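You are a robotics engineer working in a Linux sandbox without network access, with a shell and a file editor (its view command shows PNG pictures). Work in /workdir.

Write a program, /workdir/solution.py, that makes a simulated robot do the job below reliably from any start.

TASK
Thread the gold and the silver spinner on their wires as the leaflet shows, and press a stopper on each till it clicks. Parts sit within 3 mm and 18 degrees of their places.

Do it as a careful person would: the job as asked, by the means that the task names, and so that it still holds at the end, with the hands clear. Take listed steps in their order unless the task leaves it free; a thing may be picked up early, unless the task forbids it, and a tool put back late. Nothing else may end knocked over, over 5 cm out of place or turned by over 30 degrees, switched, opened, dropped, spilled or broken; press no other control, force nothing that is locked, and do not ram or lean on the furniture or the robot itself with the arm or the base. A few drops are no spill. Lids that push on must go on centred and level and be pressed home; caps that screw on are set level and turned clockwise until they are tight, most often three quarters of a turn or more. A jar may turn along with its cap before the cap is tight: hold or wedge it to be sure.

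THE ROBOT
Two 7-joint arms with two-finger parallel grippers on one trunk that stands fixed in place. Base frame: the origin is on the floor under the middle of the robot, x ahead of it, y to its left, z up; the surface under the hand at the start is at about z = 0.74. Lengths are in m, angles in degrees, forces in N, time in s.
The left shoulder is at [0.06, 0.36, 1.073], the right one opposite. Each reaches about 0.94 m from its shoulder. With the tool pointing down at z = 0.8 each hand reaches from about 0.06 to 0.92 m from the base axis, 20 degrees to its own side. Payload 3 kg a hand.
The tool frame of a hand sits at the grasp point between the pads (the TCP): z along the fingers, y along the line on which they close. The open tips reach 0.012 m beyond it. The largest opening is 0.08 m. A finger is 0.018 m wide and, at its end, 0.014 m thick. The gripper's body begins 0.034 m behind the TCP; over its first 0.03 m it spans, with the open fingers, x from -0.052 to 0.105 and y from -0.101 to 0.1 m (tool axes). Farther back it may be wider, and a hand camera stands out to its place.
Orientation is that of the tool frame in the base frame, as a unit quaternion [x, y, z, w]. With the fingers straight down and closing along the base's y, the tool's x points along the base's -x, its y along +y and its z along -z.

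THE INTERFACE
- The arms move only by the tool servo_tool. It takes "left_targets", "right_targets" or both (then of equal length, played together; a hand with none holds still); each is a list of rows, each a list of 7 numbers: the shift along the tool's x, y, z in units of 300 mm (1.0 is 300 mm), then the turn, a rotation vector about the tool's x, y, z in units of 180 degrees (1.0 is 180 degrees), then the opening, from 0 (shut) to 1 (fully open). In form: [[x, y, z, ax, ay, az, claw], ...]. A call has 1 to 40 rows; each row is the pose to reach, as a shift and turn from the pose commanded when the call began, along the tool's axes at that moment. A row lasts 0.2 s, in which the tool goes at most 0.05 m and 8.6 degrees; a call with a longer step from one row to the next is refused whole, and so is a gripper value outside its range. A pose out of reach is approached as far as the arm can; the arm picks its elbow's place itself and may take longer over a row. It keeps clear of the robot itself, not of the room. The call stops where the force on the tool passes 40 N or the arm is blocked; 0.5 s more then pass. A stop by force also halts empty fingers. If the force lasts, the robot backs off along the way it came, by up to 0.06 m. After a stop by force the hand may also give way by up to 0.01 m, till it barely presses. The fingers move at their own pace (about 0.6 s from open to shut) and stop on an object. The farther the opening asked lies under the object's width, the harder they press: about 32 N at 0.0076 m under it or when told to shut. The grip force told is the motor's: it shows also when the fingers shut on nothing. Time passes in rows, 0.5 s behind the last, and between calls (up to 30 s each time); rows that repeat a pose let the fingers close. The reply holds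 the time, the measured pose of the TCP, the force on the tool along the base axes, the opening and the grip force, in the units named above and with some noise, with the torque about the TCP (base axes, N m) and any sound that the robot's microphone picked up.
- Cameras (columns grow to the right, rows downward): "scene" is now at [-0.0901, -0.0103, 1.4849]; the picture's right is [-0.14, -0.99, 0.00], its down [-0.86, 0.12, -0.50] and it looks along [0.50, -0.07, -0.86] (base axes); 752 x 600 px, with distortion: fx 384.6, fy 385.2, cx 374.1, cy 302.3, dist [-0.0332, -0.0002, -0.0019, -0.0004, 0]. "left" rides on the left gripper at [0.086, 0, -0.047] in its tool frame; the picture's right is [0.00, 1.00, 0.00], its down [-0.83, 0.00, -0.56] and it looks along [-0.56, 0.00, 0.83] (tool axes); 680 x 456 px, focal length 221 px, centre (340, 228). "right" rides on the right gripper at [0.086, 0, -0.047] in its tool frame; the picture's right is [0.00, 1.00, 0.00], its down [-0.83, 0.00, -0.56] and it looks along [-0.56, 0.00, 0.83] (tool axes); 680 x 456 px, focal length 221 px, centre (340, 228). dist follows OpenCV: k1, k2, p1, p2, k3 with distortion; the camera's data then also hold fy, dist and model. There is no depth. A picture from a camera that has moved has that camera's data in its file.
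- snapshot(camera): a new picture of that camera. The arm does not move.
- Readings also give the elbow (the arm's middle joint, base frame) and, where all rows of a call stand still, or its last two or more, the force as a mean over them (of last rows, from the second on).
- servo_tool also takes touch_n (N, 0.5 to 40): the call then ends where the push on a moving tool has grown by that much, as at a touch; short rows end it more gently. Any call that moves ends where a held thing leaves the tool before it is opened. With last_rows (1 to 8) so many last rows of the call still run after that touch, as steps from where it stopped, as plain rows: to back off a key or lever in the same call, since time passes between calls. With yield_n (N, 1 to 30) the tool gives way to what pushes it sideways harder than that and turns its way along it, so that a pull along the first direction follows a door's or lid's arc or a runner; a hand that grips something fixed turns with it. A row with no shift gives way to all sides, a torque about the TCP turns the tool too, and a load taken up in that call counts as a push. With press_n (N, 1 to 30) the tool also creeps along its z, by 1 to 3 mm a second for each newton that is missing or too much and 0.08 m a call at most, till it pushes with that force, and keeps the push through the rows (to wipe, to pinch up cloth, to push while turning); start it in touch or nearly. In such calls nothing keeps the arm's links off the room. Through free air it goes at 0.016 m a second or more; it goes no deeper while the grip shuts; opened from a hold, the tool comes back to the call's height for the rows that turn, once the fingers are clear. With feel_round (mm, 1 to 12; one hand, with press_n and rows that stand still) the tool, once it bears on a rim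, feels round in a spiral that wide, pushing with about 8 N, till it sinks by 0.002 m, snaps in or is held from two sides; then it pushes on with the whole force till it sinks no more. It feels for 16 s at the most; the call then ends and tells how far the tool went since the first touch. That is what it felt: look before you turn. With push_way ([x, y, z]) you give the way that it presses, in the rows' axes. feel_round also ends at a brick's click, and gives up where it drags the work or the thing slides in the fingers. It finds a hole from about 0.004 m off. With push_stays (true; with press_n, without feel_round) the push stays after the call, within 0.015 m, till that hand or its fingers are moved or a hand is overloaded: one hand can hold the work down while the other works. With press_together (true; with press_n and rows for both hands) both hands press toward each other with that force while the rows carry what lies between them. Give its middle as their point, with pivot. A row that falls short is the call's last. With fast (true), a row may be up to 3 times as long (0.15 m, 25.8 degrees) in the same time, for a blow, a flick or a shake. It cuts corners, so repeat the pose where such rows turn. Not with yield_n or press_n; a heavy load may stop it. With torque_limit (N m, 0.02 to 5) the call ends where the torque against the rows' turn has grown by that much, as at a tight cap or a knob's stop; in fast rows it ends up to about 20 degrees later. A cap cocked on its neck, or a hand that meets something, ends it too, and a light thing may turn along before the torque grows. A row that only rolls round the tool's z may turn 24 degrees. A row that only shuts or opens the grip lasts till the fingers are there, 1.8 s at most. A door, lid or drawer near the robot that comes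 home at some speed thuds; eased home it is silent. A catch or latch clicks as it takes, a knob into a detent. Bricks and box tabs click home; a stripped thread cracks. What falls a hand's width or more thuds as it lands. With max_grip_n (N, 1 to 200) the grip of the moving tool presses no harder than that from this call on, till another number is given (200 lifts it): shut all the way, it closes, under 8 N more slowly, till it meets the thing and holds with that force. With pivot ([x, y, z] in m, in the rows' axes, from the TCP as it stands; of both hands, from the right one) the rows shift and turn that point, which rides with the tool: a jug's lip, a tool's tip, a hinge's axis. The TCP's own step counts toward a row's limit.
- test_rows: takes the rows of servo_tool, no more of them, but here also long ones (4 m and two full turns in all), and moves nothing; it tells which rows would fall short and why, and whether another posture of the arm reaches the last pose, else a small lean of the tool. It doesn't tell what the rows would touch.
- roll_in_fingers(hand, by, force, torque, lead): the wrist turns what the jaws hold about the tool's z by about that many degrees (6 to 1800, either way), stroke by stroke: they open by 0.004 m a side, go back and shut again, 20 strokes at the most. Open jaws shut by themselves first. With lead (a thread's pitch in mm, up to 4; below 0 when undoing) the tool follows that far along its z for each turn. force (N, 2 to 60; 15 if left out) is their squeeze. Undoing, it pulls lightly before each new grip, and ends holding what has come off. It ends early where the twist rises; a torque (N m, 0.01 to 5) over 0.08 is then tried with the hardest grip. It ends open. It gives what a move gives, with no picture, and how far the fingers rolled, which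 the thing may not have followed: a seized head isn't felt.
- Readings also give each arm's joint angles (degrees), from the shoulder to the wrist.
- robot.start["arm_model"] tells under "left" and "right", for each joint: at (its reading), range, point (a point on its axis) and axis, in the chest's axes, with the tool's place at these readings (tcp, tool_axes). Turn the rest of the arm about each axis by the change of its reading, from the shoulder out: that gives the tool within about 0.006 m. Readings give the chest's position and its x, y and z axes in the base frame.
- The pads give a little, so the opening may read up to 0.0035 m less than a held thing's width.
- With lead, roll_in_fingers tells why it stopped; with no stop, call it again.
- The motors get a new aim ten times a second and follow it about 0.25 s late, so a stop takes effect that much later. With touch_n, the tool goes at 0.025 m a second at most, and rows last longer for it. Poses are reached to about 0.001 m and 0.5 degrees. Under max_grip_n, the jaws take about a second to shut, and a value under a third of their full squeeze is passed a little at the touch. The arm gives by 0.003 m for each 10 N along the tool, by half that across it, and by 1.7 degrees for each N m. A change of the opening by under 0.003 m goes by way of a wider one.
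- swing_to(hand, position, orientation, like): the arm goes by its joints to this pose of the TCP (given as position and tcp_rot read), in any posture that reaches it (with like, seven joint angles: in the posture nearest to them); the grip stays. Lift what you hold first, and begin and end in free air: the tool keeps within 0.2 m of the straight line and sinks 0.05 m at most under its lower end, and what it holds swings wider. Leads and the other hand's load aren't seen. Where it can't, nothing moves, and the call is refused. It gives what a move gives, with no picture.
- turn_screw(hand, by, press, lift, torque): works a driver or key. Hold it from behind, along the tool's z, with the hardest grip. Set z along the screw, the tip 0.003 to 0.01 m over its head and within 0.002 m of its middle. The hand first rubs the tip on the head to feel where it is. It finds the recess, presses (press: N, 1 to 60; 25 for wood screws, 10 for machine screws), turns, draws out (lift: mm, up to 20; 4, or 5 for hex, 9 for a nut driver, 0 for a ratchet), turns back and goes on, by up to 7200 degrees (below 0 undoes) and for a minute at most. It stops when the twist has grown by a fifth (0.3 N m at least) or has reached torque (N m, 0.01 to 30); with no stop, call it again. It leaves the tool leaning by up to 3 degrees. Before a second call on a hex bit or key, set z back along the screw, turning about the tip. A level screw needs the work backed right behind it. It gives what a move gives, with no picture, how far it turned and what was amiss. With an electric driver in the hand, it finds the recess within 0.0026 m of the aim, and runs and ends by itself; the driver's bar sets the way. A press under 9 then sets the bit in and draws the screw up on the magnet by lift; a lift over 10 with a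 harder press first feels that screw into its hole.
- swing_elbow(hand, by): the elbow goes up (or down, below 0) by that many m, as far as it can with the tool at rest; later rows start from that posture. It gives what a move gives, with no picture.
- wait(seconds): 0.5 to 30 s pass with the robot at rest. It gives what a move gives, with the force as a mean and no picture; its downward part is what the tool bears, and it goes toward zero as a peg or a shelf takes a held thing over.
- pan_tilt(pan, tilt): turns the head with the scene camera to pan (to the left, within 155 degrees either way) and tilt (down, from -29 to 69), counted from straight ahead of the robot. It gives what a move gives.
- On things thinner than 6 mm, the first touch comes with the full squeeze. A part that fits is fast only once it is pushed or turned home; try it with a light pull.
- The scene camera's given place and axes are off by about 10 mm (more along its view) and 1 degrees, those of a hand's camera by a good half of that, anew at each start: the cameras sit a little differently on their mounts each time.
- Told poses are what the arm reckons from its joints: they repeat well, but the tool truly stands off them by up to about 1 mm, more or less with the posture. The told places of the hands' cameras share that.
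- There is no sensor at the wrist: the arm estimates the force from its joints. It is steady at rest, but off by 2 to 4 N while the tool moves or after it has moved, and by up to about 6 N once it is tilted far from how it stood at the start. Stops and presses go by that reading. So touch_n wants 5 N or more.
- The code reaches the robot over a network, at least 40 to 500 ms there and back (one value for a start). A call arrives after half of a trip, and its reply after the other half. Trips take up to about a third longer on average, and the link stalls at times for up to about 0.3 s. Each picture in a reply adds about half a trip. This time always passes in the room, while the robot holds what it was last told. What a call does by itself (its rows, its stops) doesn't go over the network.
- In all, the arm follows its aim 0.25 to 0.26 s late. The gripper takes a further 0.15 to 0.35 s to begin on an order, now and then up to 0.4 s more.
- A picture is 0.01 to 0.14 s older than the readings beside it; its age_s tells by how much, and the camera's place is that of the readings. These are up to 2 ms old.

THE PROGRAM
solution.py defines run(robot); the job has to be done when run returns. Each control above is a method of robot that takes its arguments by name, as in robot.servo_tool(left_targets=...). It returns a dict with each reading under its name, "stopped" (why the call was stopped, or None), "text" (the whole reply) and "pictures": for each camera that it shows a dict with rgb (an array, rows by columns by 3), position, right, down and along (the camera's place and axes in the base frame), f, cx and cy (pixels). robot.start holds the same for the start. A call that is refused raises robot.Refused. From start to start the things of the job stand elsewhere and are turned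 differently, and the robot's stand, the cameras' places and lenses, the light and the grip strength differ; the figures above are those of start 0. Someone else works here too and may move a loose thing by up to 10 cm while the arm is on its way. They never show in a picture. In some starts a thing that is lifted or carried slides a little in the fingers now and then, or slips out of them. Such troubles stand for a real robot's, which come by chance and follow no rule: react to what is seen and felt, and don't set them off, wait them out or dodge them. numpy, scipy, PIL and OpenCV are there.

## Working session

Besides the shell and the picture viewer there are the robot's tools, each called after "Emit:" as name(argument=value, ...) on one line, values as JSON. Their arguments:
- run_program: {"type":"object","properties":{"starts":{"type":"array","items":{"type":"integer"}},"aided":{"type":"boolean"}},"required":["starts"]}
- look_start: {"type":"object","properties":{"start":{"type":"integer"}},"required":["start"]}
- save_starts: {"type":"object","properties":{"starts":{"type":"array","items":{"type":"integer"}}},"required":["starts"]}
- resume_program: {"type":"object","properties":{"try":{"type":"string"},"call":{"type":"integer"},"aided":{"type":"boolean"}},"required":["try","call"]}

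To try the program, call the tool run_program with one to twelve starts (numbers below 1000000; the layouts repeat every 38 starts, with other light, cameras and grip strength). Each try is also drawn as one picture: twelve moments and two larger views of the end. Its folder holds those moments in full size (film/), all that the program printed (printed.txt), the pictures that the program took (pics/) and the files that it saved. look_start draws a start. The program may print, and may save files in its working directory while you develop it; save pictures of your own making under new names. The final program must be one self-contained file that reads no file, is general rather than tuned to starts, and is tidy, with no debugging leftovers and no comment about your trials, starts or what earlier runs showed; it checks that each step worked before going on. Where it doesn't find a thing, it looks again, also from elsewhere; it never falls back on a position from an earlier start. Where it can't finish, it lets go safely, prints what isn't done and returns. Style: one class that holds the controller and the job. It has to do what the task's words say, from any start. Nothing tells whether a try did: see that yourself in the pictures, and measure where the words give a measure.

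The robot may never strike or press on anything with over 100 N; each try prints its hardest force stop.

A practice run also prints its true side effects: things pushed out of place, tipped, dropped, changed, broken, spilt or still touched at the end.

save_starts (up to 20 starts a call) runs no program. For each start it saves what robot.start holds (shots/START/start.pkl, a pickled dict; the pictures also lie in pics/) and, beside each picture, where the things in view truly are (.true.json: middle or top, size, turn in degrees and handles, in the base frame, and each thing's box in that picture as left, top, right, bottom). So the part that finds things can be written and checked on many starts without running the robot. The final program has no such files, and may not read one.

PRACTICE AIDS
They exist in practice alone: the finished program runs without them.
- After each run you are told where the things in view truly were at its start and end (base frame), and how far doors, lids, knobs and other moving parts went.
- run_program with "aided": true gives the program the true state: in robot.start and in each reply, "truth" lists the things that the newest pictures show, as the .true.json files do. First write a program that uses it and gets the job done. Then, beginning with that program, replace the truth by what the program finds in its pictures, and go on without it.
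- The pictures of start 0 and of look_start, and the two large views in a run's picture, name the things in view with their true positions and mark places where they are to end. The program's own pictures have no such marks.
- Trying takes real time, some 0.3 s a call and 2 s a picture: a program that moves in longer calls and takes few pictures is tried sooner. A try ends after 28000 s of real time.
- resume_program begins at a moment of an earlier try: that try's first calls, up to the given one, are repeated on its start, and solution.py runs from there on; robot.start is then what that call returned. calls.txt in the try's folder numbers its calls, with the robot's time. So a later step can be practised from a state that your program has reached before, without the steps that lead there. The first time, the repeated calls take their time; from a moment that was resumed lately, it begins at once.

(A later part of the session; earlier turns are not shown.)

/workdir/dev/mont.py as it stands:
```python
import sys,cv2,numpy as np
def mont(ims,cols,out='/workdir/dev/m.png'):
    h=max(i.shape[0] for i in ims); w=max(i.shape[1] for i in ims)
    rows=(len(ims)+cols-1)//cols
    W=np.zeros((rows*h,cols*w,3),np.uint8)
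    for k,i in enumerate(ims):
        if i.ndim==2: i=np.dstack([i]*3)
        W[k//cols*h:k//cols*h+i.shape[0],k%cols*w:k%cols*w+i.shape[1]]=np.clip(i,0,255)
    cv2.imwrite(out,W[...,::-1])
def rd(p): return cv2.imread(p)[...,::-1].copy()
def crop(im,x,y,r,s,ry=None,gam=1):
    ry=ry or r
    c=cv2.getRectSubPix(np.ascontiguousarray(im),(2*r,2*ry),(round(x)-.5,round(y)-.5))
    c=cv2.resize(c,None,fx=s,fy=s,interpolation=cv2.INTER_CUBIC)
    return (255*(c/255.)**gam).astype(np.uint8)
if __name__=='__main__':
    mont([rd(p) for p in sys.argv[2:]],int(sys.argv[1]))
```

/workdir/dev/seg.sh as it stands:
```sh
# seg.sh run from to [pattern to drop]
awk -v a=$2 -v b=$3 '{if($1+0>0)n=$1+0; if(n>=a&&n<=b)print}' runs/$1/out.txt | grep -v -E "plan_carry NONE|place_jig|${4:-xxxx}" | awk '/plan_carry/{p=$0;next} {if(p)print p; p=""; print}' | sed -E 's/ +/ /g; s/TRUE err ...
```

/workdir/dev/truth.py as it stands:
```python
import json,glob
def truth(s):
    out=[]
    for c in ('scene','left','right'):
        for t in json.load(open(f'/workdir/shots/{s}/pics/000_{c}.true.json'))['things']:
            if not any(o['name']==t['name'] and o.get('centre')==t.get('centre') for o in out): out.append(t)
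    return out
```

```bash
cd /workdir && cat src/55_find.py
```

```text
# ---------------------------------------------------------------- finding the parts
# A sighting holds a part's sort and pose, and a rating of how well the views bear it out.

def cloud_of(sighting):
    return apply(sighting.pose, np.vstack([sighting.sort.core, sighting.sort.leaf]))


def middle_of(sighting):
    return apply(sighting.pose, sighting.sort.middle)


def over_ground(bench, points):
    """The places, straight over or under some points, at which a resting part's middle would be."""
    return points * [1, 1, 0] + np.multiply.outer(TABLE + (bench.ground[cells(points)] + 7.0) * MM, Z)


def find_spots(views, bench):
    """Places where most views agree that something small lies, the most striking first."""
    xs, ys = spaced(-0.39, 0.39, 2 * MM), spaced(-0.59, 0.59, 2 * MM)
    points = over_ground(bench, apply(bench.table, grid(xs, ys, [0]))).reshape(len(xs), len(ys), 3)
    layers = []
    for view in views:
        colours = colours_at(view, points)
        colours[np.linalg.norm(points - place_of(view.camera), axis=-1) > 0.55] = np.nan
        nearest = ndimage.distance_transform_edt(np.isnan(colours[..., 0]), return_distances=False, return_indices=True)
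        usual = cv2.medianBlur(np.uint8(np.nan_to_num(colours[tuple(nearest)])), 25)
        layers.append(np.linalg.norm(tint(colours) - tint(usual), axis=-1))
    count = np.isfinite(layers).sum(0)
    agreed = np.take_along_axis(np.sort(layers, axis=0), count[None] * 2 // 5, axis=0)[0]
    contrast = cv2.GaussianBlur(np.nan_to_num(agreed) * (count > 1), (0, 0), 1.7)
    strokes = [cv2.line(np.zeros((33, 33), np.uint8), 16 - end, 16 + end, 1)
               for end in np.rint(16 * spun(np.arange(0, 180, 7.5))[:, :2, 0]).astype(int)]
    contrast -= np.max([cv2.morphologyEx(contrast, cv2.MORPH_OPEN, stroke) for stroke in strokes], axis=0)
    along, behind, _ = np.moveaxis(apply(inverse(bench.leaflet), points), -1, 0)
    in_reach = np.min([length(points - shoulder(hand)) for hand in SIDE], axis=0) < 1.0
    possible = in_reach & ((behind < -4 * MM) | (np.abs(along) > 216 * MM))
    peaks = (contrast == cv2.dilate(contrast, np.ones((7, 7)))) & (contrast > 0.05) & possible
    return points[peaks][np.argsort(-contrast[peaks])[:60]]


def shows(view, points, ground):
    """Whether most of some points are in a view's picture, with no ground in the way."""
    points = np.atleast_2d(points)
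    rays = np.linspace(points + 2 * MM * Z, place_of(view.camera), 100, axis=1)
    return np.mean(in_picture(view, points) & (headroom(ground, rays) > 0)) > 0.6


def nearest_windows(views, centre, radius, count, ground):
    """Windows on a place from the closest views that show it."""
    showing = [view for view in views if shows(view, centre, ground)]
    showing.sort(key=lambda view: length(place_of(view.camera) - centre))
    return windows(showing[:count], centre, radius)


def clear_views(sighting, views, ground):
    return [view for view in views if shows(view, apply(sighting.pose, sighting.sort.inside), ground)]


def tints_at(points, centre, radius, views):
    """The tints of points, with their lightness counted from that of a circle round them."""
    return np.nanmedian([tint(colours_at(view, points)) - np.nanmedian(tint(colours_at(view, centre + circle(radius, 16)))[:, 0]) * X
                         for view in views], axis=0)


def off_colour(sort, tints, evenly_lit=True):
    """The squared distance of tints from a sort's, in units of their usual spread; lightness tells in even light alone."""
    spread = ([0.15 if evenly_lit else np.inf, 0.1, 0.14] + 0.15 * np.abs(sort.colour)) * (1 + sort.gleam * np.array([1.5, 0, 0.3]))
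    return np.nan_to_num(np.sum(((tints - sort.colour) / spread) ** 2, axis=-1), nan=50)


def bore_evidence(sort, frames, views):
    """How dark the bore shows where a batch of poses puts it; below zero if it ought to show and doesn't."""
    total = np.zeros(len(frames))
    for view, end in itertools.product(views, sort.mouths):
        hole, lip = (tint(colours_at(view, apply(frames, circle(radius * MM, 8) + end * (sort.half - depth * MM) * Z)))[..., 0]
                     for radius, depth in ((0.8, 0.7), (3.3, 0.2)))
        facing = end * np.sum(frames[:, :3, 2] * unit(place_of(view.camera) - place_of(frames)), axis=1)
        total += np.clip(2.5 * facing - 0.6, 0, 1) * np.nan_to_num(np.tanh(np.percentile(lip, 35, axis=1) - hole.mean(1)) - 0.15)
    return total


def bore_turned(sort, frame, views, within=90):
    """A bead's pose, leant by up to so many degrees to where its bore shows best, and the evidence for that."""
    leans = square(within, within / 15)
    frames = frame @ pose(turn=rotation(leans[length(leans) <= within] * DEG))
    evidence = bore_evidence(sort, frames, views)
    return frames[evidence.argmax()], evidence.max()


def rest_poses(sort, places, angles, ground):
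    """Poses in which a part lies with its middle over these places, turned by rows of yaw, roll and tilt (in degrees)."""
    frames = (pose(places, yawed_rolled_tilted(angles)) @ pose(-sort.middle)).reshape(-1, 4, 4)
    on_core = np.hypot(*sort.outside[:, :2].T) < sort.radius + MM
    lifts = TABLE + ground[cells(place_of(frames))] * MM - apply(frames, sort.outside[on_core])[..., 2].min(1)
    leaf = clearances(ground, apply(frames, sort.outside[~on_core]))
    return shifted(frames, np.outer(np.clip(-leaf.min(1, initial=1), lifts, lifts + 10 * MM), Z))


def on_peg(frame, bench):
    return length((peg_tops(bench) - place_of(frame))[:, :2]).min() < 5 * MM


def rated(sort, frame, views, evenly_lit=True):
    colour = np.nanmedian(tints_at(apply(frame, sort.inside), apply(frame, sort.middle), sort.extent + 8 * MM, views), axis=0)
    rating = score(sort.shape, frame[None], views)[0] - 0.02 * off_colour(sort, colour, evenly_lit)
    return Record(sort=sort, pose=frame, rating=rating)


def hovering(sort, frame, ground):
    """How far a pose has a part over the ground; below zero, how far it has it sunk."""
    outside = apply(frame, sort.outside)
    sunk = TABLE + ground[cells(outside)].min() * MM - outside[:, 2].min()
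    return -sunk if sunk > 0 else max(headroom(ground, outside) - MM, 0)


def nearest_rest(sort, frame):
    """The number of the rest that a pose is most like, and the angle between them."""
    angles = angle_between(yawed_rolled_tilted(sort.rests)[:, 2], frame[2, :3])
    return angles.argmin(), angles.min()


def unrest(sort, frame, ground):
    """How much it counts against a pose that the part couldn't stay in it."""
    height = frame[2, 3] - TABLE - ground[cells(apply(frame, sort.outside))].max() * MM
    aloft = max(abs(hovering(sort, frame, ground)) - 2 * MM, height - 14 * MM, 0)
    return 0.02 * aloft / MM + max(nearest_rest(sort, frame)[1] - 19 * DEG, 0) / 2


def fit_at_rest(sort, rest, spot, views, ground, spread):
    """The pose and score of a part that lies at one of its rests within spread of a spot.

    A blade may also lean on something, and is sought a second time closely round the first find.
    """
    closest = min(views, key=lambda view: project(view, spot)[1])
    pixel, ray = project(closest, spot)[1] / closest.f, spot - place_of(closest.camera)
    step, is_blade = sort.extent / 6 + MM, sort.family == "blade"
    slack = np.array([4 * MM, 4 * MM, *((3 * MM, 0.3, 0.3) if is_blade else (0.6 * MM, 0, 0)), 0.2])
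    leans = rest + BLADE_LEANS[:None if is_blade and not rest[1] else 1, None]
    angles = np.vstack(leans + np.outer(np.arange(0, 360, 15 if rest[2] % 180 else 360), X))
    guesses = rest_poses(sort, spot + square(spread, step)[:, None], angles, ground)
    frame, quality = fit(sort.shape, guesses, views, slack, reach=max(0.6 * step / pixel, 1.5), keep=40)
    if is_blade:
        angles = np.vstack(leans + np.outer(yaw_of(turn_of(frame) @ yawed_rolled_tilted(rest).T) + spaced(-16, 16, 4), X))
        guesses = rest_poses(sort, apply(frame, sort.middle) + square(3 * MM, 1.5 * MM)[:, None], angles, ground)
        frame, quality = fit(sort.shape, [frame, *guesses], views, slack, reach=max(MM / pixel, 1.5), keep=20)
    grounded = frame, quality
    for _ in range(2 * is_blade):
        if abs(lift := hovering(sort, grounded[0], ground)) > 0.5 * MM:
            grounded = fit(sort.shape, shifted(grounded[0], -lift * ray / ray[2]), views, slack * [1, 1, 0, 1, 1, 1], reach=2)
    return grounded if grounded[1] > quality - 0.05 else (frame, quality)


def sight(sort, spot, views, bench, spread):
    """The best sighting of a resting part within spread of a spot."""
    options = []
    for number, rest in enumerate(sort.rests):
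        if rest[1] and max(option[0] for option in options) > 0.38:
            break
        frame, quality = fit_at_rest(sort, rest, spot, views, bench.ground, spread)
        doubt = unrest(sort, frame, bench.ground) + 0.05 * bool(rest[1])
        bore = bore_evidence(sort, frame[None], views)[0] / len(views) * (sort.family != "blade")
        weakest = min(score(sort.shape, frame[None], [view])[0] for view in views)
        options.append(((quality + weakest + bore) / 2 - doubt + 0.04 * (number == 0), frame, doubt))
    _, frame, doubt = max(options, key=lambda option: option[0])
    if sort.family == "bead" and not on_peg(frame, bench):
        rolled, _ = bore_turned(sort, frame, views)
        frame = rolled if angle_between(rolled[:3, 2], Z) > 18 * DEG else frame
    sighting = rated(sort, frame, views)
    return altered(sighting, rating=sighting.rating - doubt)


def in_doubt(sighting, views, bench):
    """Whether it takes a look from another side to tell how a resting part lies."""
    sort, tilted = sighting.sort, sighting.pose[2, 2] < 0.95
    bore_tells = (sort.family == "bead" and not on_peg(sighting.pose, bench)) or (sort.family == "stopper" and tilted)
    return (len(clear_views(sighting, views, bench.ground)) < 2 or (tilted and len(views) < 4)
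            or (bore_tells and bore_evidence(sort, sighting.pose[None], views)[0] < 0.35))


def sight_on_wire(step, wire, jig, views):
    """The best sighting of a step's part on its wire, from a little under its seat to well over it."""
    sort = STEPS[step][wire]
    heights, spins = grid(seat_height(step) + spaced(-3, 15, 1.5) * MM, np.arange(0, 360, 5 if len(sort.leaf) else 360)).T
    near = windows(views, place_of(on_wire(jig, wire, heights.mean())), 2 * sort.extent + 20 * MM)
    slack = [0.3 * MM, 0.3 * MM, 2 * MM, 0.02, 0.02, 0.1]
    droop = pose(turn=rotation(DROOP * (step == BLADE_STEP) * Y))
    frame, _ = fit(sort.shape, on_wire(jig, wire, heights, spins) @ droop, near, slack, reach=2)
    return rated(sort, frame, near, evenly_lit=False)


def sight_in_hand(held, view, slide, pitch):
    """Fits a sighting in the tool frame to a view, given how far it may have slid and turned (in degrees)."""
    sort, ray = held.sort, unit((place_of(held.pose) - place_of(inverse(view.tool) @ view.camera)) * [1, 0, 1])
    axes = pose(place_of(held.pose), np.column_stack([ray, Y, np.cross(ray, Y)]))
    own = inverse(axes) @ held.pose
    near = windows([altered(view, camera=inverse(view.tool @ axes) @ view.camera)], apply(own, sort.middle),
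                   sort.extent + 15 * MM)
    spin = pitch * (sort.family == "blade")
    slides, pitches, spins = grid(spaced(-slide, slide, MM), spaced(-pitch, pitch, 10), spaced(-spin, spin, 2.5)).T
    guesses = pose(np.outer(slides, Z), rotation(np.outer(pitches, Y) * DEG)) @ own @ pose(turn=spun(spins))
    frame, rating = fit(sort.detail, guesses, near, [0, 0.3 * MM, 0.2 * MM, 0.01, 0.004 * pitch, 0.01], reach=1.5)
    frame = axes @ frame
    return altered(held, pose=shifted(frame, -frame[1, 3] * Y), rating=rating)


def overlap(one, other):
    """Whether two sightings claim the same room."""
    first, second = (apply(sighting.pose, sighting.sort.inside) for sighting in (one, other))
    return np.linalg.norm(first[:, None, :2] - second[:, :2], axis=-1).min() < 2 * MM or (
        np.linalg.norm((place_of(one.pose) - place_of(other.pose))[:2]) < 7 * MM)


def sightings_at(spot, sorts, views, bench):
    """What may lie at a spot: sightings of the sorts whose colour is there, if in plain view and off the wires."""
    near = nearest_windows(views, spot, 45 * MM, 4, bench.ground)
    wires = apply(bench.jig, [-WIRE_X * X, WIRE_X * X])
    if len(near) > 1:
        tints = tints_at(spot + grid(*[spaced(-6, 6, 3)] * 2, [0, 6]) * MM, spot, 25 * MM, near)
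        for sort in sorts:
            if off_colour(sort, tints).min() < 6:
                seen = sight(sort, spot, near, bench, 4 * MM + 0.65 * sort.extent)
                if clear_views(seen, near, bench.ground)[1:] and length((wires - middle_of(seen))[:, :2]).min() > 11 * MM:
                    yield seen


def find_parts(sorts, views, bench, refuted, known=(), place=None):
    """The known sightings and more, for as many of the sorts as show anywhere or, plainly, round a place.

    Refuted sightings count against their like.
    """
    def merit(sighting):
        return sighting.rating - 0.1 * sum(old.sort is sighting.sort and overlap(old, sighting) for old in refuted)

    def choose(least):
        wanted, found = list(sorts), list(known)
        for sighting in sorted(candidates, key=lambda sighting: -merit(sighting) - 8 * sighting.sort.extent):
            places = [k for k, sort in enumerate(wanted) if sort is sighting.sort]
            if places and merit(sighting) > least and not any(overlap(sighting, other) for other in found):
                del wanted[places[0]]
                found.append(sighting)
        return found, {sort.name: sort for sort in wanted}.values()

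    sheet = apply(bench.leaflet, grid([-212, 212], [0], [30, 322]) @ np.array([X, Y, LEAFLET_UP]) * MM)
    views = [altered(view, hidden=view.hidden | covered(view, sheet)) for view in views]
    candidates, spots = [], find_spots(views, bench)
    if place is not None:
        spots = [over_ground(bench, place), *spots[length((spots - place)[:, :2]) < 0.2]]
    for spot in spots:
        sure, open_sorts = choose(0.5)
        if open_sorts and all(length((cloud_of(sighting) - spot)[:, :2]).min() > 3 * MM for sighting in sure):
            candidates += sightings_at(spot, open_sorts, views, bench)
    return choose(0.22 if place is None else 0.27)[0]
```

```bash
cd /workdir && W=220 sh dev/seg.sh 028_start41 205 525 fit_jig
```

```text
 205 316 creep True 892.9:0/0 891.1:1/0 889.0:-0/0 887.0:-1/1 885.1:-1/1
 213 328 sight_on_wire nickel body 0.54 dz2.3 [ 759. -126.3 817.1] t0 y4 E [ 0. -1.3 2.1] t0 y116 
 213 328 ===== yellow bead
 213 328 plan_carry r c2.9(1.3,0.2) p-10>-10 w14 o[1.5 8. ] 
 219 335 sight 0.73/0.73 b0.82 [782.7 -35.1 746.2] t0 y0 E [0.7 0.9 0.2] t0 y37 
 222 338 sight 0.71/0.62 b1.63 [782.8 -35. 745.9] t0 y0 E [ 0.8 1. -0.1] t0 y37 
 225 341 sight 0.50/-0.35 b1.52 [782.8 -35. 746. ] t0 y-0 E [-86.2 36. 0. ] t0 y37 
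Setback: the yellow bead isn't where it was seen.
 227 345 ===== yellow bead
 237 358 find_parts 10 of 1 grey:0.38 
 237 358 plan_push r c30.2 o6 lean28 by [ 21.2 -21.2] -> [879.7 -76.1 746.8] t0 y35 (12s)
 239 358 plan_shove NONE (9s)
 239 358 choose_plan push 16.6 (22s)
 243 392 sight 0.72/0.72 b0.82 [868.4 -70.4 746.2] t0 y0 E [-0.6 0.6 0.2] t0 y37 
 245 394 sight 0.74/0.68 b1.56 [868.4 -70.4 745.9] t0 y-0 E [-0.6 0.6 -0.1] t0 y37 
 248 397 sight 0.77/0.70 b2.35 [868.3 -70.5 745.7] t0 y0 E [-0.7 0.5 -0.3] t0 y37 
 248 397 plan_push r c23.9 o78 lean25 by [ 11. -29.6] -> [874.9 -86.4 745.7] t0 y6 (20s)
 250 397 plan_shove NONE (5s)
 250 397 choose_plan push 14.5 (26s)
 253 427 sight 0.80/0.81 b3.17 [868.3 -70.4 745.6] t0 y0 E [-0.7 0.6 -0.4] t0 y37 
 255 429 sight 0.81/0.76 b4.02 [868.4 -70.4 745.6] t0 y0 E [-0.6 0.6 -0.4] t0 y37 
 258 432 sight 0.78/0.61 b4.80 [868.6 -70.3 746. ] t0 y-0 E [-0.4 0.7 0. ] t0 y37 
 258 432 plan_push r c23.2 o78 lean24 by [ 16.4 -27.9] -> [878.3 -87.2 746. ] t0 y-2 (21s)
 260 432 plan_shove NONE (6s)
 260 432 choose_plan push 14.2 (28s)
 268 472 creep False 766.2:0/0 765.5:-0/1 764.6:0/1 764.4:2/1 764.2:4/3
 272 479 ===== yellow bead
 287 502 find_parts 10 of 1 grey:0.38 
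 287 502 plan_push r c22.8 o78 lean23 by [ 5.8 -30.4] -> [ 875.7 -106.2 746.4] t0 y-10 (19s)
 289 502 plan_shove NONE (7s)
 289 502 choose_plan push 16.1 (27s)
 292 536 sight 0.80/0.80 b0.75 [873. -88.5 746.3] t0 y-0 E [0. 0.5 0.3] t0 y22 
 294 538 sight 0.84/0.80 b1.55 [873. -88.4 746.2] t0 y-0 E [0. 0.6 0.2] t0 y22 
 297 542 sight 0.83/0.71 b2.36 [873.2 -88.3 746. ] t0 y0 E [0.2 0.7 0. ] t0 y22 
 297 542 plan_push r c22.9 o78 lean21 by [ 8. -28.9] -> [ 877.4 -104.6 746. ] t0 y-3 (18s)
 299 542 plan_shove NONE (6s)
 299 542 choose_plan push 16.1 (26s)
 307 579 creep False 764.5:0/0 763.5:1/1 762.7:1/1 762.5:3/1 762.2:5/4
 311 586 ===== yellow bead
 323 600 find_parts 10 of 1 grey:0.38 
 323 600 plan_push r c23.0 o78 lean23 by [ 10.1 -28.2] -> [ 881.9 -121.3 746.4] t0 y-8 (19s)
 325 600 plan_shove NONE (8s)
 325 600 choose_plan push 18.2 (29s)
 329 639 sight 0.80/0.80 b0.82 [ 876.9 -104.8 746.3] t0 y0 E [-0.1 0.2 0.3] t0 y27 
 331 641 sight 0.86/0.83 b1.62 [ 877. -104.7 746.2] t0 y0 E [-0. 0.3 0.2] t0 y27 
 334 644 sight 0.84/0.73 b2.41 [ 877. -104.8 746.1] t0 y0 E [0. 0.2 0.1] t0 y27 
 334 644 plan_push r c22.2 o78 lean21 by [ 10.3 -28.2] -> [ 884. -121. 746.1] t0 y13 (20s)
 336 644 plan_shove NONE (7s)
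 336 644 choose_plan push 17.9 (29s)
 344 685 creep True 766.8:0/0 765.8:0/0 765.1:-0/1 764.1:0/1 763.0:0/0
 348 691 ===== yellow bead
 358 704 find_parts 10 of 1 grey:0.38 
 358 704 plan_push r c22.7 o78 lean21 by [ 9.4 -28.6] -> [ 888.2 -129. 746.5] t36 y30 (18s)
 360 704 plan_shove NONE (8s)
 360 704 choose_plan push 20.1 (27s)
 364 740 sight 0.80/0.80 b0.81 [ 880.4 -116.5 746.3] t38 y4 E [-0.6 0.5 -0.7] t41 y27 
 366 742 sight 0.80/0.77 b1.62 [ 880.5 -116.2 746.3] t36 y2 E [-0.5 0.8 -0.7] t41 y27 
 369 746 sight 0.79/0.66 b2.45 [ 880.6 -116.3 746.3] t36 y2 E [-0.4 0.7 -0.7] t41 y27 
 375 755 sight 0.77/0.57 b2.85 [ 880.7 -116.4 746.8] t42 y2 E [-0.3 0.6 -0.2] t41 y27 
 375 755 plan_push r c21.1 o78 lean18 by [ 7.4 -30. ] -> [ 884.3 -130.6 746.8] t42 y3 (19s)
 377 755 plan_shove NONE (10s)
 377 755 choose_plan push 19.5 (30s)
 381 794 sight 0.78/0.75 b3.55 [ 880.8 -116.4 746.8] t42 y2 E [-0.2 0.6 -0.2] t41 y27 
 383 797 sight 0.79/0.78 b4.34 [ 880.8 -116.4 746.8] t42 y2 E [-0.2 0.6 -0.2] t41 y27 
 386 800 sight 0.79/0.75 b5.15 [ 880.8 -116.5 746.7] t36 y2 E [-0.2 0.5 -0.3] t41 y27 
 386 800 plan_push r c20.2 o78 lean18 by [ 7.4 -30. ] -> [ 884.8 -130.1 746.7] t36 y8 (19s)
 388 800 plan_shove NONE (10s)
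 388 800 choose_plan push 19.2 (30s)
 396 842 creep True 766.7:0/0 765.5:-0/1 764.5:0/1 763.6:-1/0 762.8:-1/1
 400 848 ===== yellow bead
 413 866 find_parts 10 of 1 grey:0.38 
 413 866 plan_push r c18.9 o78 lean14 by [ 13.8 -42. ] -> [ 899.1 -155.7 746.8] t38 y74 (18s)
 415 866 plan_carry r c24.7(22.1,0.4) p20>20 w14 o[1.5 9. ] 
 415 866 plan_shove r c25.6 lean18 slide 12 (10s)
 417 866 choose_plan shove 16.5 (29s)
 421 903 sight -1.47/-1.47 b0.34 [ 881.4 -122.8 746.4] t65 y-21 E [-2.6 8.2 -0.6] t139 y-6 
Setback: the yellow bead isn't where it was seen.
 423 907 ===== yellow bead
 437 927 find_parts 10 of 1 grey:0.38 
 437 927 plan_push r c17.3 o78 lean13 by [ 11.2 -43.1] -> [ 898. -157.6 746.5] t44 y71 (17s)
 439 927 plan_shove NONE (8s)
 439 927 choose_plan push 20.3 (27s)
 441 959 sight 0.78/0.78 b0.44 [ 883.6 -131.1 746.3] t36 y2 E [-0.4 -0.1 -0.7] t139 y-6 
 444 962 sight 0.82/0.79 b0.65 [ 883.7 -131.2 746.2] t38 y4 E [-0.3 -0.2 -0.8] t139 y-6 
 447 965 sight 0.82/0.76 b0.72 [ 883.8 -131.2 746.7] t38 y4 E [-0.2 -0.2 -0.3] t139 y-6 
 452 974 sight 0.79/0.61 b0.71 [ 883.8 -131.1 746.5] t36 y2 E [-0.2 -0.1 -0.5] t139 y-6 
 452 974 plan_push r c17.1 o78 lean14 by [ 8.5 -45.7] -> [ 897.2 -155.1 746.5] t36 y52 (17s)
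 454 974 plan_carry r c25.0(22.2,0.5) p20>20 w14 o[-1.5 9. ] 
 454 974 plan_shove r c25.7 lean18 slide 20 (6s)
 456 974 choose_plan shove 16.6 (24s)
 460 1005 sight 0.66/-0.26 b0.66 [ 883.8 -131.1 746.5] t36 y2 E [-0.2 -0.1 -0.5] t139 y-6 
Setback: the yellow bead isn't where it was seen.
 462 1009 ===== yellow bead
 476 1029 find_parts 10 of 1 grey:0.38 
 476 1029 plan_push r c16.7 o78 lean9 by [ 13.6 -40.3] -> [ 896. -152.4 746.4] t44 y59 (14s)
 478 1029 plan_carry r c24.9(21.9,0.4) p-20>-20 w14 o[3. 9.] 
 478 1029 plan_shove r c25.3 lean18 slide 20 (5s)
 480 1029 choose_plan shove 16.4 (20s)
 484 1057 sight -0.08/-0.08 b0.00 [ 884.7 -142.9 746.4] t90 y0 E [ 0.7 -11.9 -0.6] t139 y-6 
Setback: the yellow bead isn't where it was seen.
 486 1061 ===== yellow bead
 500 1080 find_parts 10 of 1 grey:0.38 
 500 1080 plan_push r c16.7 o78 lean12 by [ 11.1 -43.4] -> [ 893.3 -148.7 746.8] t38 y59 (15s)
 502 1080 plan_carry r c24.7(22.1,0.5) p20>20 w14 o[-0. 9.] 
 502 1080 plan_shove r c25.6 lean18 slide 20 (9s)
 504 1080 choose_plan shove 16.5 (24s)
 508 1113 sight -1.37/-1.37 b0.37 [ 879.2 -121.5 746.5] t65 y-21 E [-4.8 9.5 -0.5] t139 y-6 
Setback: the yellow bead isn't where it was seen.
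 510 1118 ===== yellow bead
 524 1137 find_parts 10 of 1 grey:0.38 
 524 1137 plan_push r c16.3 o78 lean12 by [ -6. -48.4] -> [ 889.5 -160.3 746.6] t38 y64 (18s)
```

```bash
cd /workdir && cat dev/lib.py && cat dev/exam1.py && cat dev/top0.py
```

```text
import sys,glob,pickle,time,os
sys.path.insert(0,'/workdir/dev')
from mont import *
from truth import truth
for f in sorted(glob.glob('/workdir/src/[0-8]*.py')): exec(compile(open(f).read(),f,'exec'))
np.set_printoptions(precision=2,suppress=True,linewidth=200)
def draw(view,items,centre=None,r=40,s=5,gam=.65,ry=None):
    ry=ry or r
    if centre is None: centre=place_of(items[0][1])
    c=np.rint(np.clip(project(view,centre)[0],-500,1500))
    im=np.ascontiguousarray(crop(view.rgb,c[0],c[1],r,s,ry,gam=gam))
    for (form,P),col in zip(items,[(0,255,0),(0,200,255),(255,255,0)]*9):
        m=match(form,P[None],view,.8); px=project(view,m.points[0])[0]
        for q,sh,su in zip(px,m.shown[0],m.support[0]):
            if sh: cv2.circle(im,tuple(np.rint(((q-c+[r,ry]+.5)*s-.5)*16).astype(int).tolist()),20,col if su>.3 else (255,0,0),-1,cv2.LINE_AA,4)
    return im
def label(im,t):
    im=np.ascontiguousarray(im)
    for k,l in enumerate(str(t).split('\n')): cv2.putText(im,l,(3,13+14*k),0,.42,(255,255,0),1,cv2.LINE_AA)
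    return im
def mk(rgb,cam):
    h=np.ones((456,680),bool); h[3:-3,3:-3]=0
    return Record(rgb=rgb,camera=cam,f=220.8,centre=np.array([339.5,227.5]),hidden=h,edges=None)
def fit_dims(maker,q,groups,sd,slack=[.01]*3+[.3]*3,widths=(2,2,1.5,1.5,1,1,.8,.8,.7,.7)):
    """groups: list of [pose, views]"""
    q=np.array(q,float); q0=q.copy(); n=len(q); sd=np.broadcast_to(sd,n)
    for wd in widths:
        H=np.diag(1/sd**2); b=-(q-q0)/sd**2; keep=[]
        f=maker(q); fs=[maker(q+d*1e-3) for d in np.eye(n)]
        for g in groups:
            A=[]
            for v in g[1]:
                m=match(f,g[0][None],v,wd); p=m.pull[0]; pts=m.points[0]
                Jq=np.array([((outline(k,g[0][None],place_of(v.camera))[0][0]-pts)*p*1e3).sum(1) for k in fs]).T
                A.append(np.c_[p,np.cross(pts-place_of(g[0]),p),Jq,m.miss[0]]*m.support[0][:,None]**.5)
            A=np.vstack(A); N=A.T@A; Pi=np.linalg.inv(N[:6,:6]+np.diag(1/np.maximum(g[2] if len(g)>2 else slack,1e-6)**2))
            S=N[6:,6:]-N[6:,:6]@Pi@N[:6,6:]; H+=S[:-1,:-1]; b+=S[:-1,-1]; keep.append((Pi,N))
        d=np.linalg.solve(H,b); q+=d
        for g,(Pi,N) in zip(groups,keep):
            s=Pi@(N[:6,-1]-N[:6,6:-1]@d); g[0]=pose(place_of(g[0])+s[:3],rotation(s[3:])@turn_of(g[0]))
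    print('q',q,'sd',np.sqrt(np.diag(np.linalg.inv(H)))*.4)
    return q
def tilt(P): return angle_between(P[:3,2],Z)/DEG
def pic(rgb,cam): return dict(rgb=rgb,position=cam[:3,3],right=cam[:3,0],down=cam[:3,1],along=cam[:3,2],f=220.8,cx=340,cy=228)
def p6(M): return np.r_[place_of(M)*1e3,rotation_vector(turn_of(M))/DEG]
S12=[0,3,4,6,7,11,15,16,21,22,25,29]
NOM=pose([.086,0,-.047],rotation(np.array([-26.79,-26.79,87.06])*DEG))
def survey(s,C=None):
    L=pickle.load(open(f'/workdir/runs/009_start{s}/log.pkl','rb')); C=pickle.load(open('/workdir/dev/cal9b.pkl','rb')) if C is None else C
    off={h:np.mean([place_of(l[4])-place_of(l[3]@inverse(NOM)) for l in L if l[0]==h],0) for h in SIDE}
    return [make_view(pic(l[2],l[3]),shifted(l[3]@inverse(NOM),off[l[0]]),C.get((s,l[0]),NOM),l[5]) for l in L]
def run8():
    x=np.array([-0.16,6.05,2.35,0.18,0.03,0.02]); C=pickle.load(open('/workdir/dev/cal9b.pkl','rb'))[0,'right']
    W={'a':.035,'b':.035,'done':.035,'body':.035}
    return [make_view(pic(l[1],l[2]),l[3],C,W.get(l[0],.0146 if i<17 else .0108)) for i,l in enumerate(pickle.load(open('/workdir/runs/008_start0/log.pkl','rb')))]
import warnings; warnings.simplefilter('ignore',RuntimeWarning)
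KIND={k.name:k for st in STEPS for k in st}
def kind_of(t): return KIND[t['name'].replace('spinner ','').replace('wire ','grey ')]
def parts_truth(s): return [t for t in truth(s%38) if 'board' not in t['name'] and 'jig' not in t['name']]
def scene(s):
    V=survey(s); b=pickle.load(open('/workdir/dev/bench9.pkl','rb'))[s]
    for i,v in enumerate(V): v.rgb=np.clip(v.rgb*b.gain['right' if i<8 else 'left'],0,255).astype('u1')
    return V,b
def true_sighting(t,V,b,n=4):
    k=kind_of(t); c=np.array(t['centre']); near=nearest_windows(V,c,45*MM,n,b.ground)
    return sight(k,c,near,b,3*MM+k.extent/4),near
def stack_clouds(jig,counts): return [cloud_of(Record(sort=STEPS[k][w],pose=on_wire(jig,w,seat_height(k)))) for w in (0,1) for k in range(counts[w])]
def pitch_of(T): return np.arctan2(T[2,0],-T[2,2])/DEG
def describe(p): return 'NONE' if not p else '%s c%.1f(%.1f,%.1f) p%d>%d w%d o%s'%(p.hand[0],p.cost,p.pick.cost,p.place.cost,round(pitch_of(p.pick.tool)),round(pitch_of(p.place.tool)),p.width*1e3,np.rint(place_of(inverse(p.grip))[::2]*1e3))
def topview(b,L,f,r=60,tool=None,op=None,txt=''):
    R=obstacles(b,[cloud_of(g) for g in L if g is not f])[1]; im=cv2.applyColorMap(np.uint8(np.minimum(np.sqrt(R.astype(float))*25,255)),cv2.COLORMAP_BONE)[...,::-1].copy()
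    im[cells(cloud_of(f))]=(255,200,0); im[cells(apply(f.pose,f.sort.core))]=(255,0,0)
    if tool is not None: p=fingers(op,op); im[cells(apply(tool,p[p[:,2]>0]))]=(0,255,0)
    c=cells(place_of(f.pose)); return label(cv2.resize(im[c[0]-r:c[0]+r,c[1]-r:c[1]+r][::-1,::-1],(240,240),interpolation=0),txt)
def case(s):
    b=pickle.load(open('dev/bench9.pkl','rb'))[s]; b.ground=ground_of(b); return b,[Record(sort=KIND[n],pose=P) for n,P in pickle.load(open('dev/loose9.pkl','rb'))[s]]
def records(d):
    with open(glob.glob(f'/workdir/runs/{d}/log.pkl')[0],'rb') as f:
        while f.peek(1): yield pickle.load(f)
def as_sighting(a): return a and Record(sort=KIND[a[0]],pose=a[1],rating=.5)
def shots(d,by=None):
    for t,n,k in records(d):
        if t!='shot' or by and k['by'] not in by.split(): continue
        r=Record(**k,n=n,run=d); p={**r.picture}; p['rgb']=np.uint8(np.minimum(cv2.imdecode(p['rgb'],1)*r.gains[r.hand],255)); r.view=make_view(p,r.tool,r.mounts[r.hand],r.width)
        r.held=as_sighting(r.held); r.loose=[as_sighting(a) for a in r.loose]; r.stacks=[[as_sighting(a) for a in s] for s in r.stacks]; r.bench=r.bench and Record(**r.bench); yield r
def true_of(r,sort,near):
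    c=[t for t in r.truth if t['name'].replace('spinner ','').replace('wire ','grey ')==sort.name]
    return min(c,key=lambda t:length(near-t['centre'])) if c else None
def run_scene(d):
    R=[]
    for r in shots(d,'survey'):
        R.append(r)
        if len(R)==16: break
    k=next(k for t,n,k in records(d) if k['bench']); b=Record(**k['bench']); b.ground=ground_of(b); V=[]; T={}
    for r in R:
        p={**r.picture}; p['rgb']=np.uint8(np.minimum(cv2.imdecode(p['rgb'],1)*k['gains'][r.hand],255)); V.append(make_view(p,r.tool,k['mounts'][r.hand],r.width))
        for t in r.truth:
            if t['name'].split()[-1] in ('bead','body','blade','stopper'): T[t['name'],'stopper' in t['name'] and tuple(np.round(t['centre'],2))]=t
    return V,b,list(T.values())
def case(s):
    b,L=pickle.load(open(f'/workdir/dev/cases/{s}.pkl','rb')); b=Record(**b); b.ground=ground_of(b); return b,[as_sighting(a) for a in L]
def save_case(s,b,F): pickle.dump(({k:v for k,v in vars(b).items() if k!='ground'},[(f.sort.name,f.pose) for f in F]),open(f'/workdir/dev/cases/{s}.pkl','wb'))
def views_of(s):
    return scene(s)[0] if s in S12 else run_scene(os.path.basename(glob.glob(f'/workdir/runs/01[578]_start{s}')[0]))[0]
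exec(open('/workdir/dev/lib.py').read())
ims=[]
for a in sys.argv[1:]:
    d,name,n0,n1=a.split(':'); sort=next(k for k in KIND.values() if k.name.startswith(name)); R=[r for r in shots(d) if int(n0)<=r.n<=int(n1)][-3:]
    t=true_of(R[-1],sort,place_of(R[-1].tool)) or true_of(R[0],sort,place_of(R[0].tool)); c=np.array(t['centre']); b=R[-1].bench; b.ground=ground_of(b)
    V=windows([r.view for r in R],c,sort.extent+20*MM); s=sight(sort,c,V,b,5*MM); print(a,'%.2f'%s.rating,tilt(s.pose),(middle_of(s)-c)*1e3,sort.colour)
    for r,v in zip(R,V):
        print('  score %.2f'%score(sort.shape,s.pose[None],[v])[0],np.nanmedian(tints_at(apply(s.pose,sort.inside),middle_of(s),sort.extent+8*MM,[v]),0))
        ims.append(label(draw(r.view,[(sort.shape,s.pose)],centre=c,r=50,s=3),r.n))
mont(ims,3)
exec(open('/workdir/dev/lib.py').read())
ims=[]
for s,name in eval(sys.argv[1]):
    b,L=case(s); f=max([f for f in L if f.sort.name.startswith(name)],key=lambda f:f.pose[0,3])
    ims.append(topview(b,[g for g in L if any(g.sort is d for st in STEPS[4:] for d in st)],f,r=110,txt='%d %s t%d\n%s'%(s,name,tilt(f.pose),np.rint(middle_of(f)*1e3))))
mont(ims,4)
```

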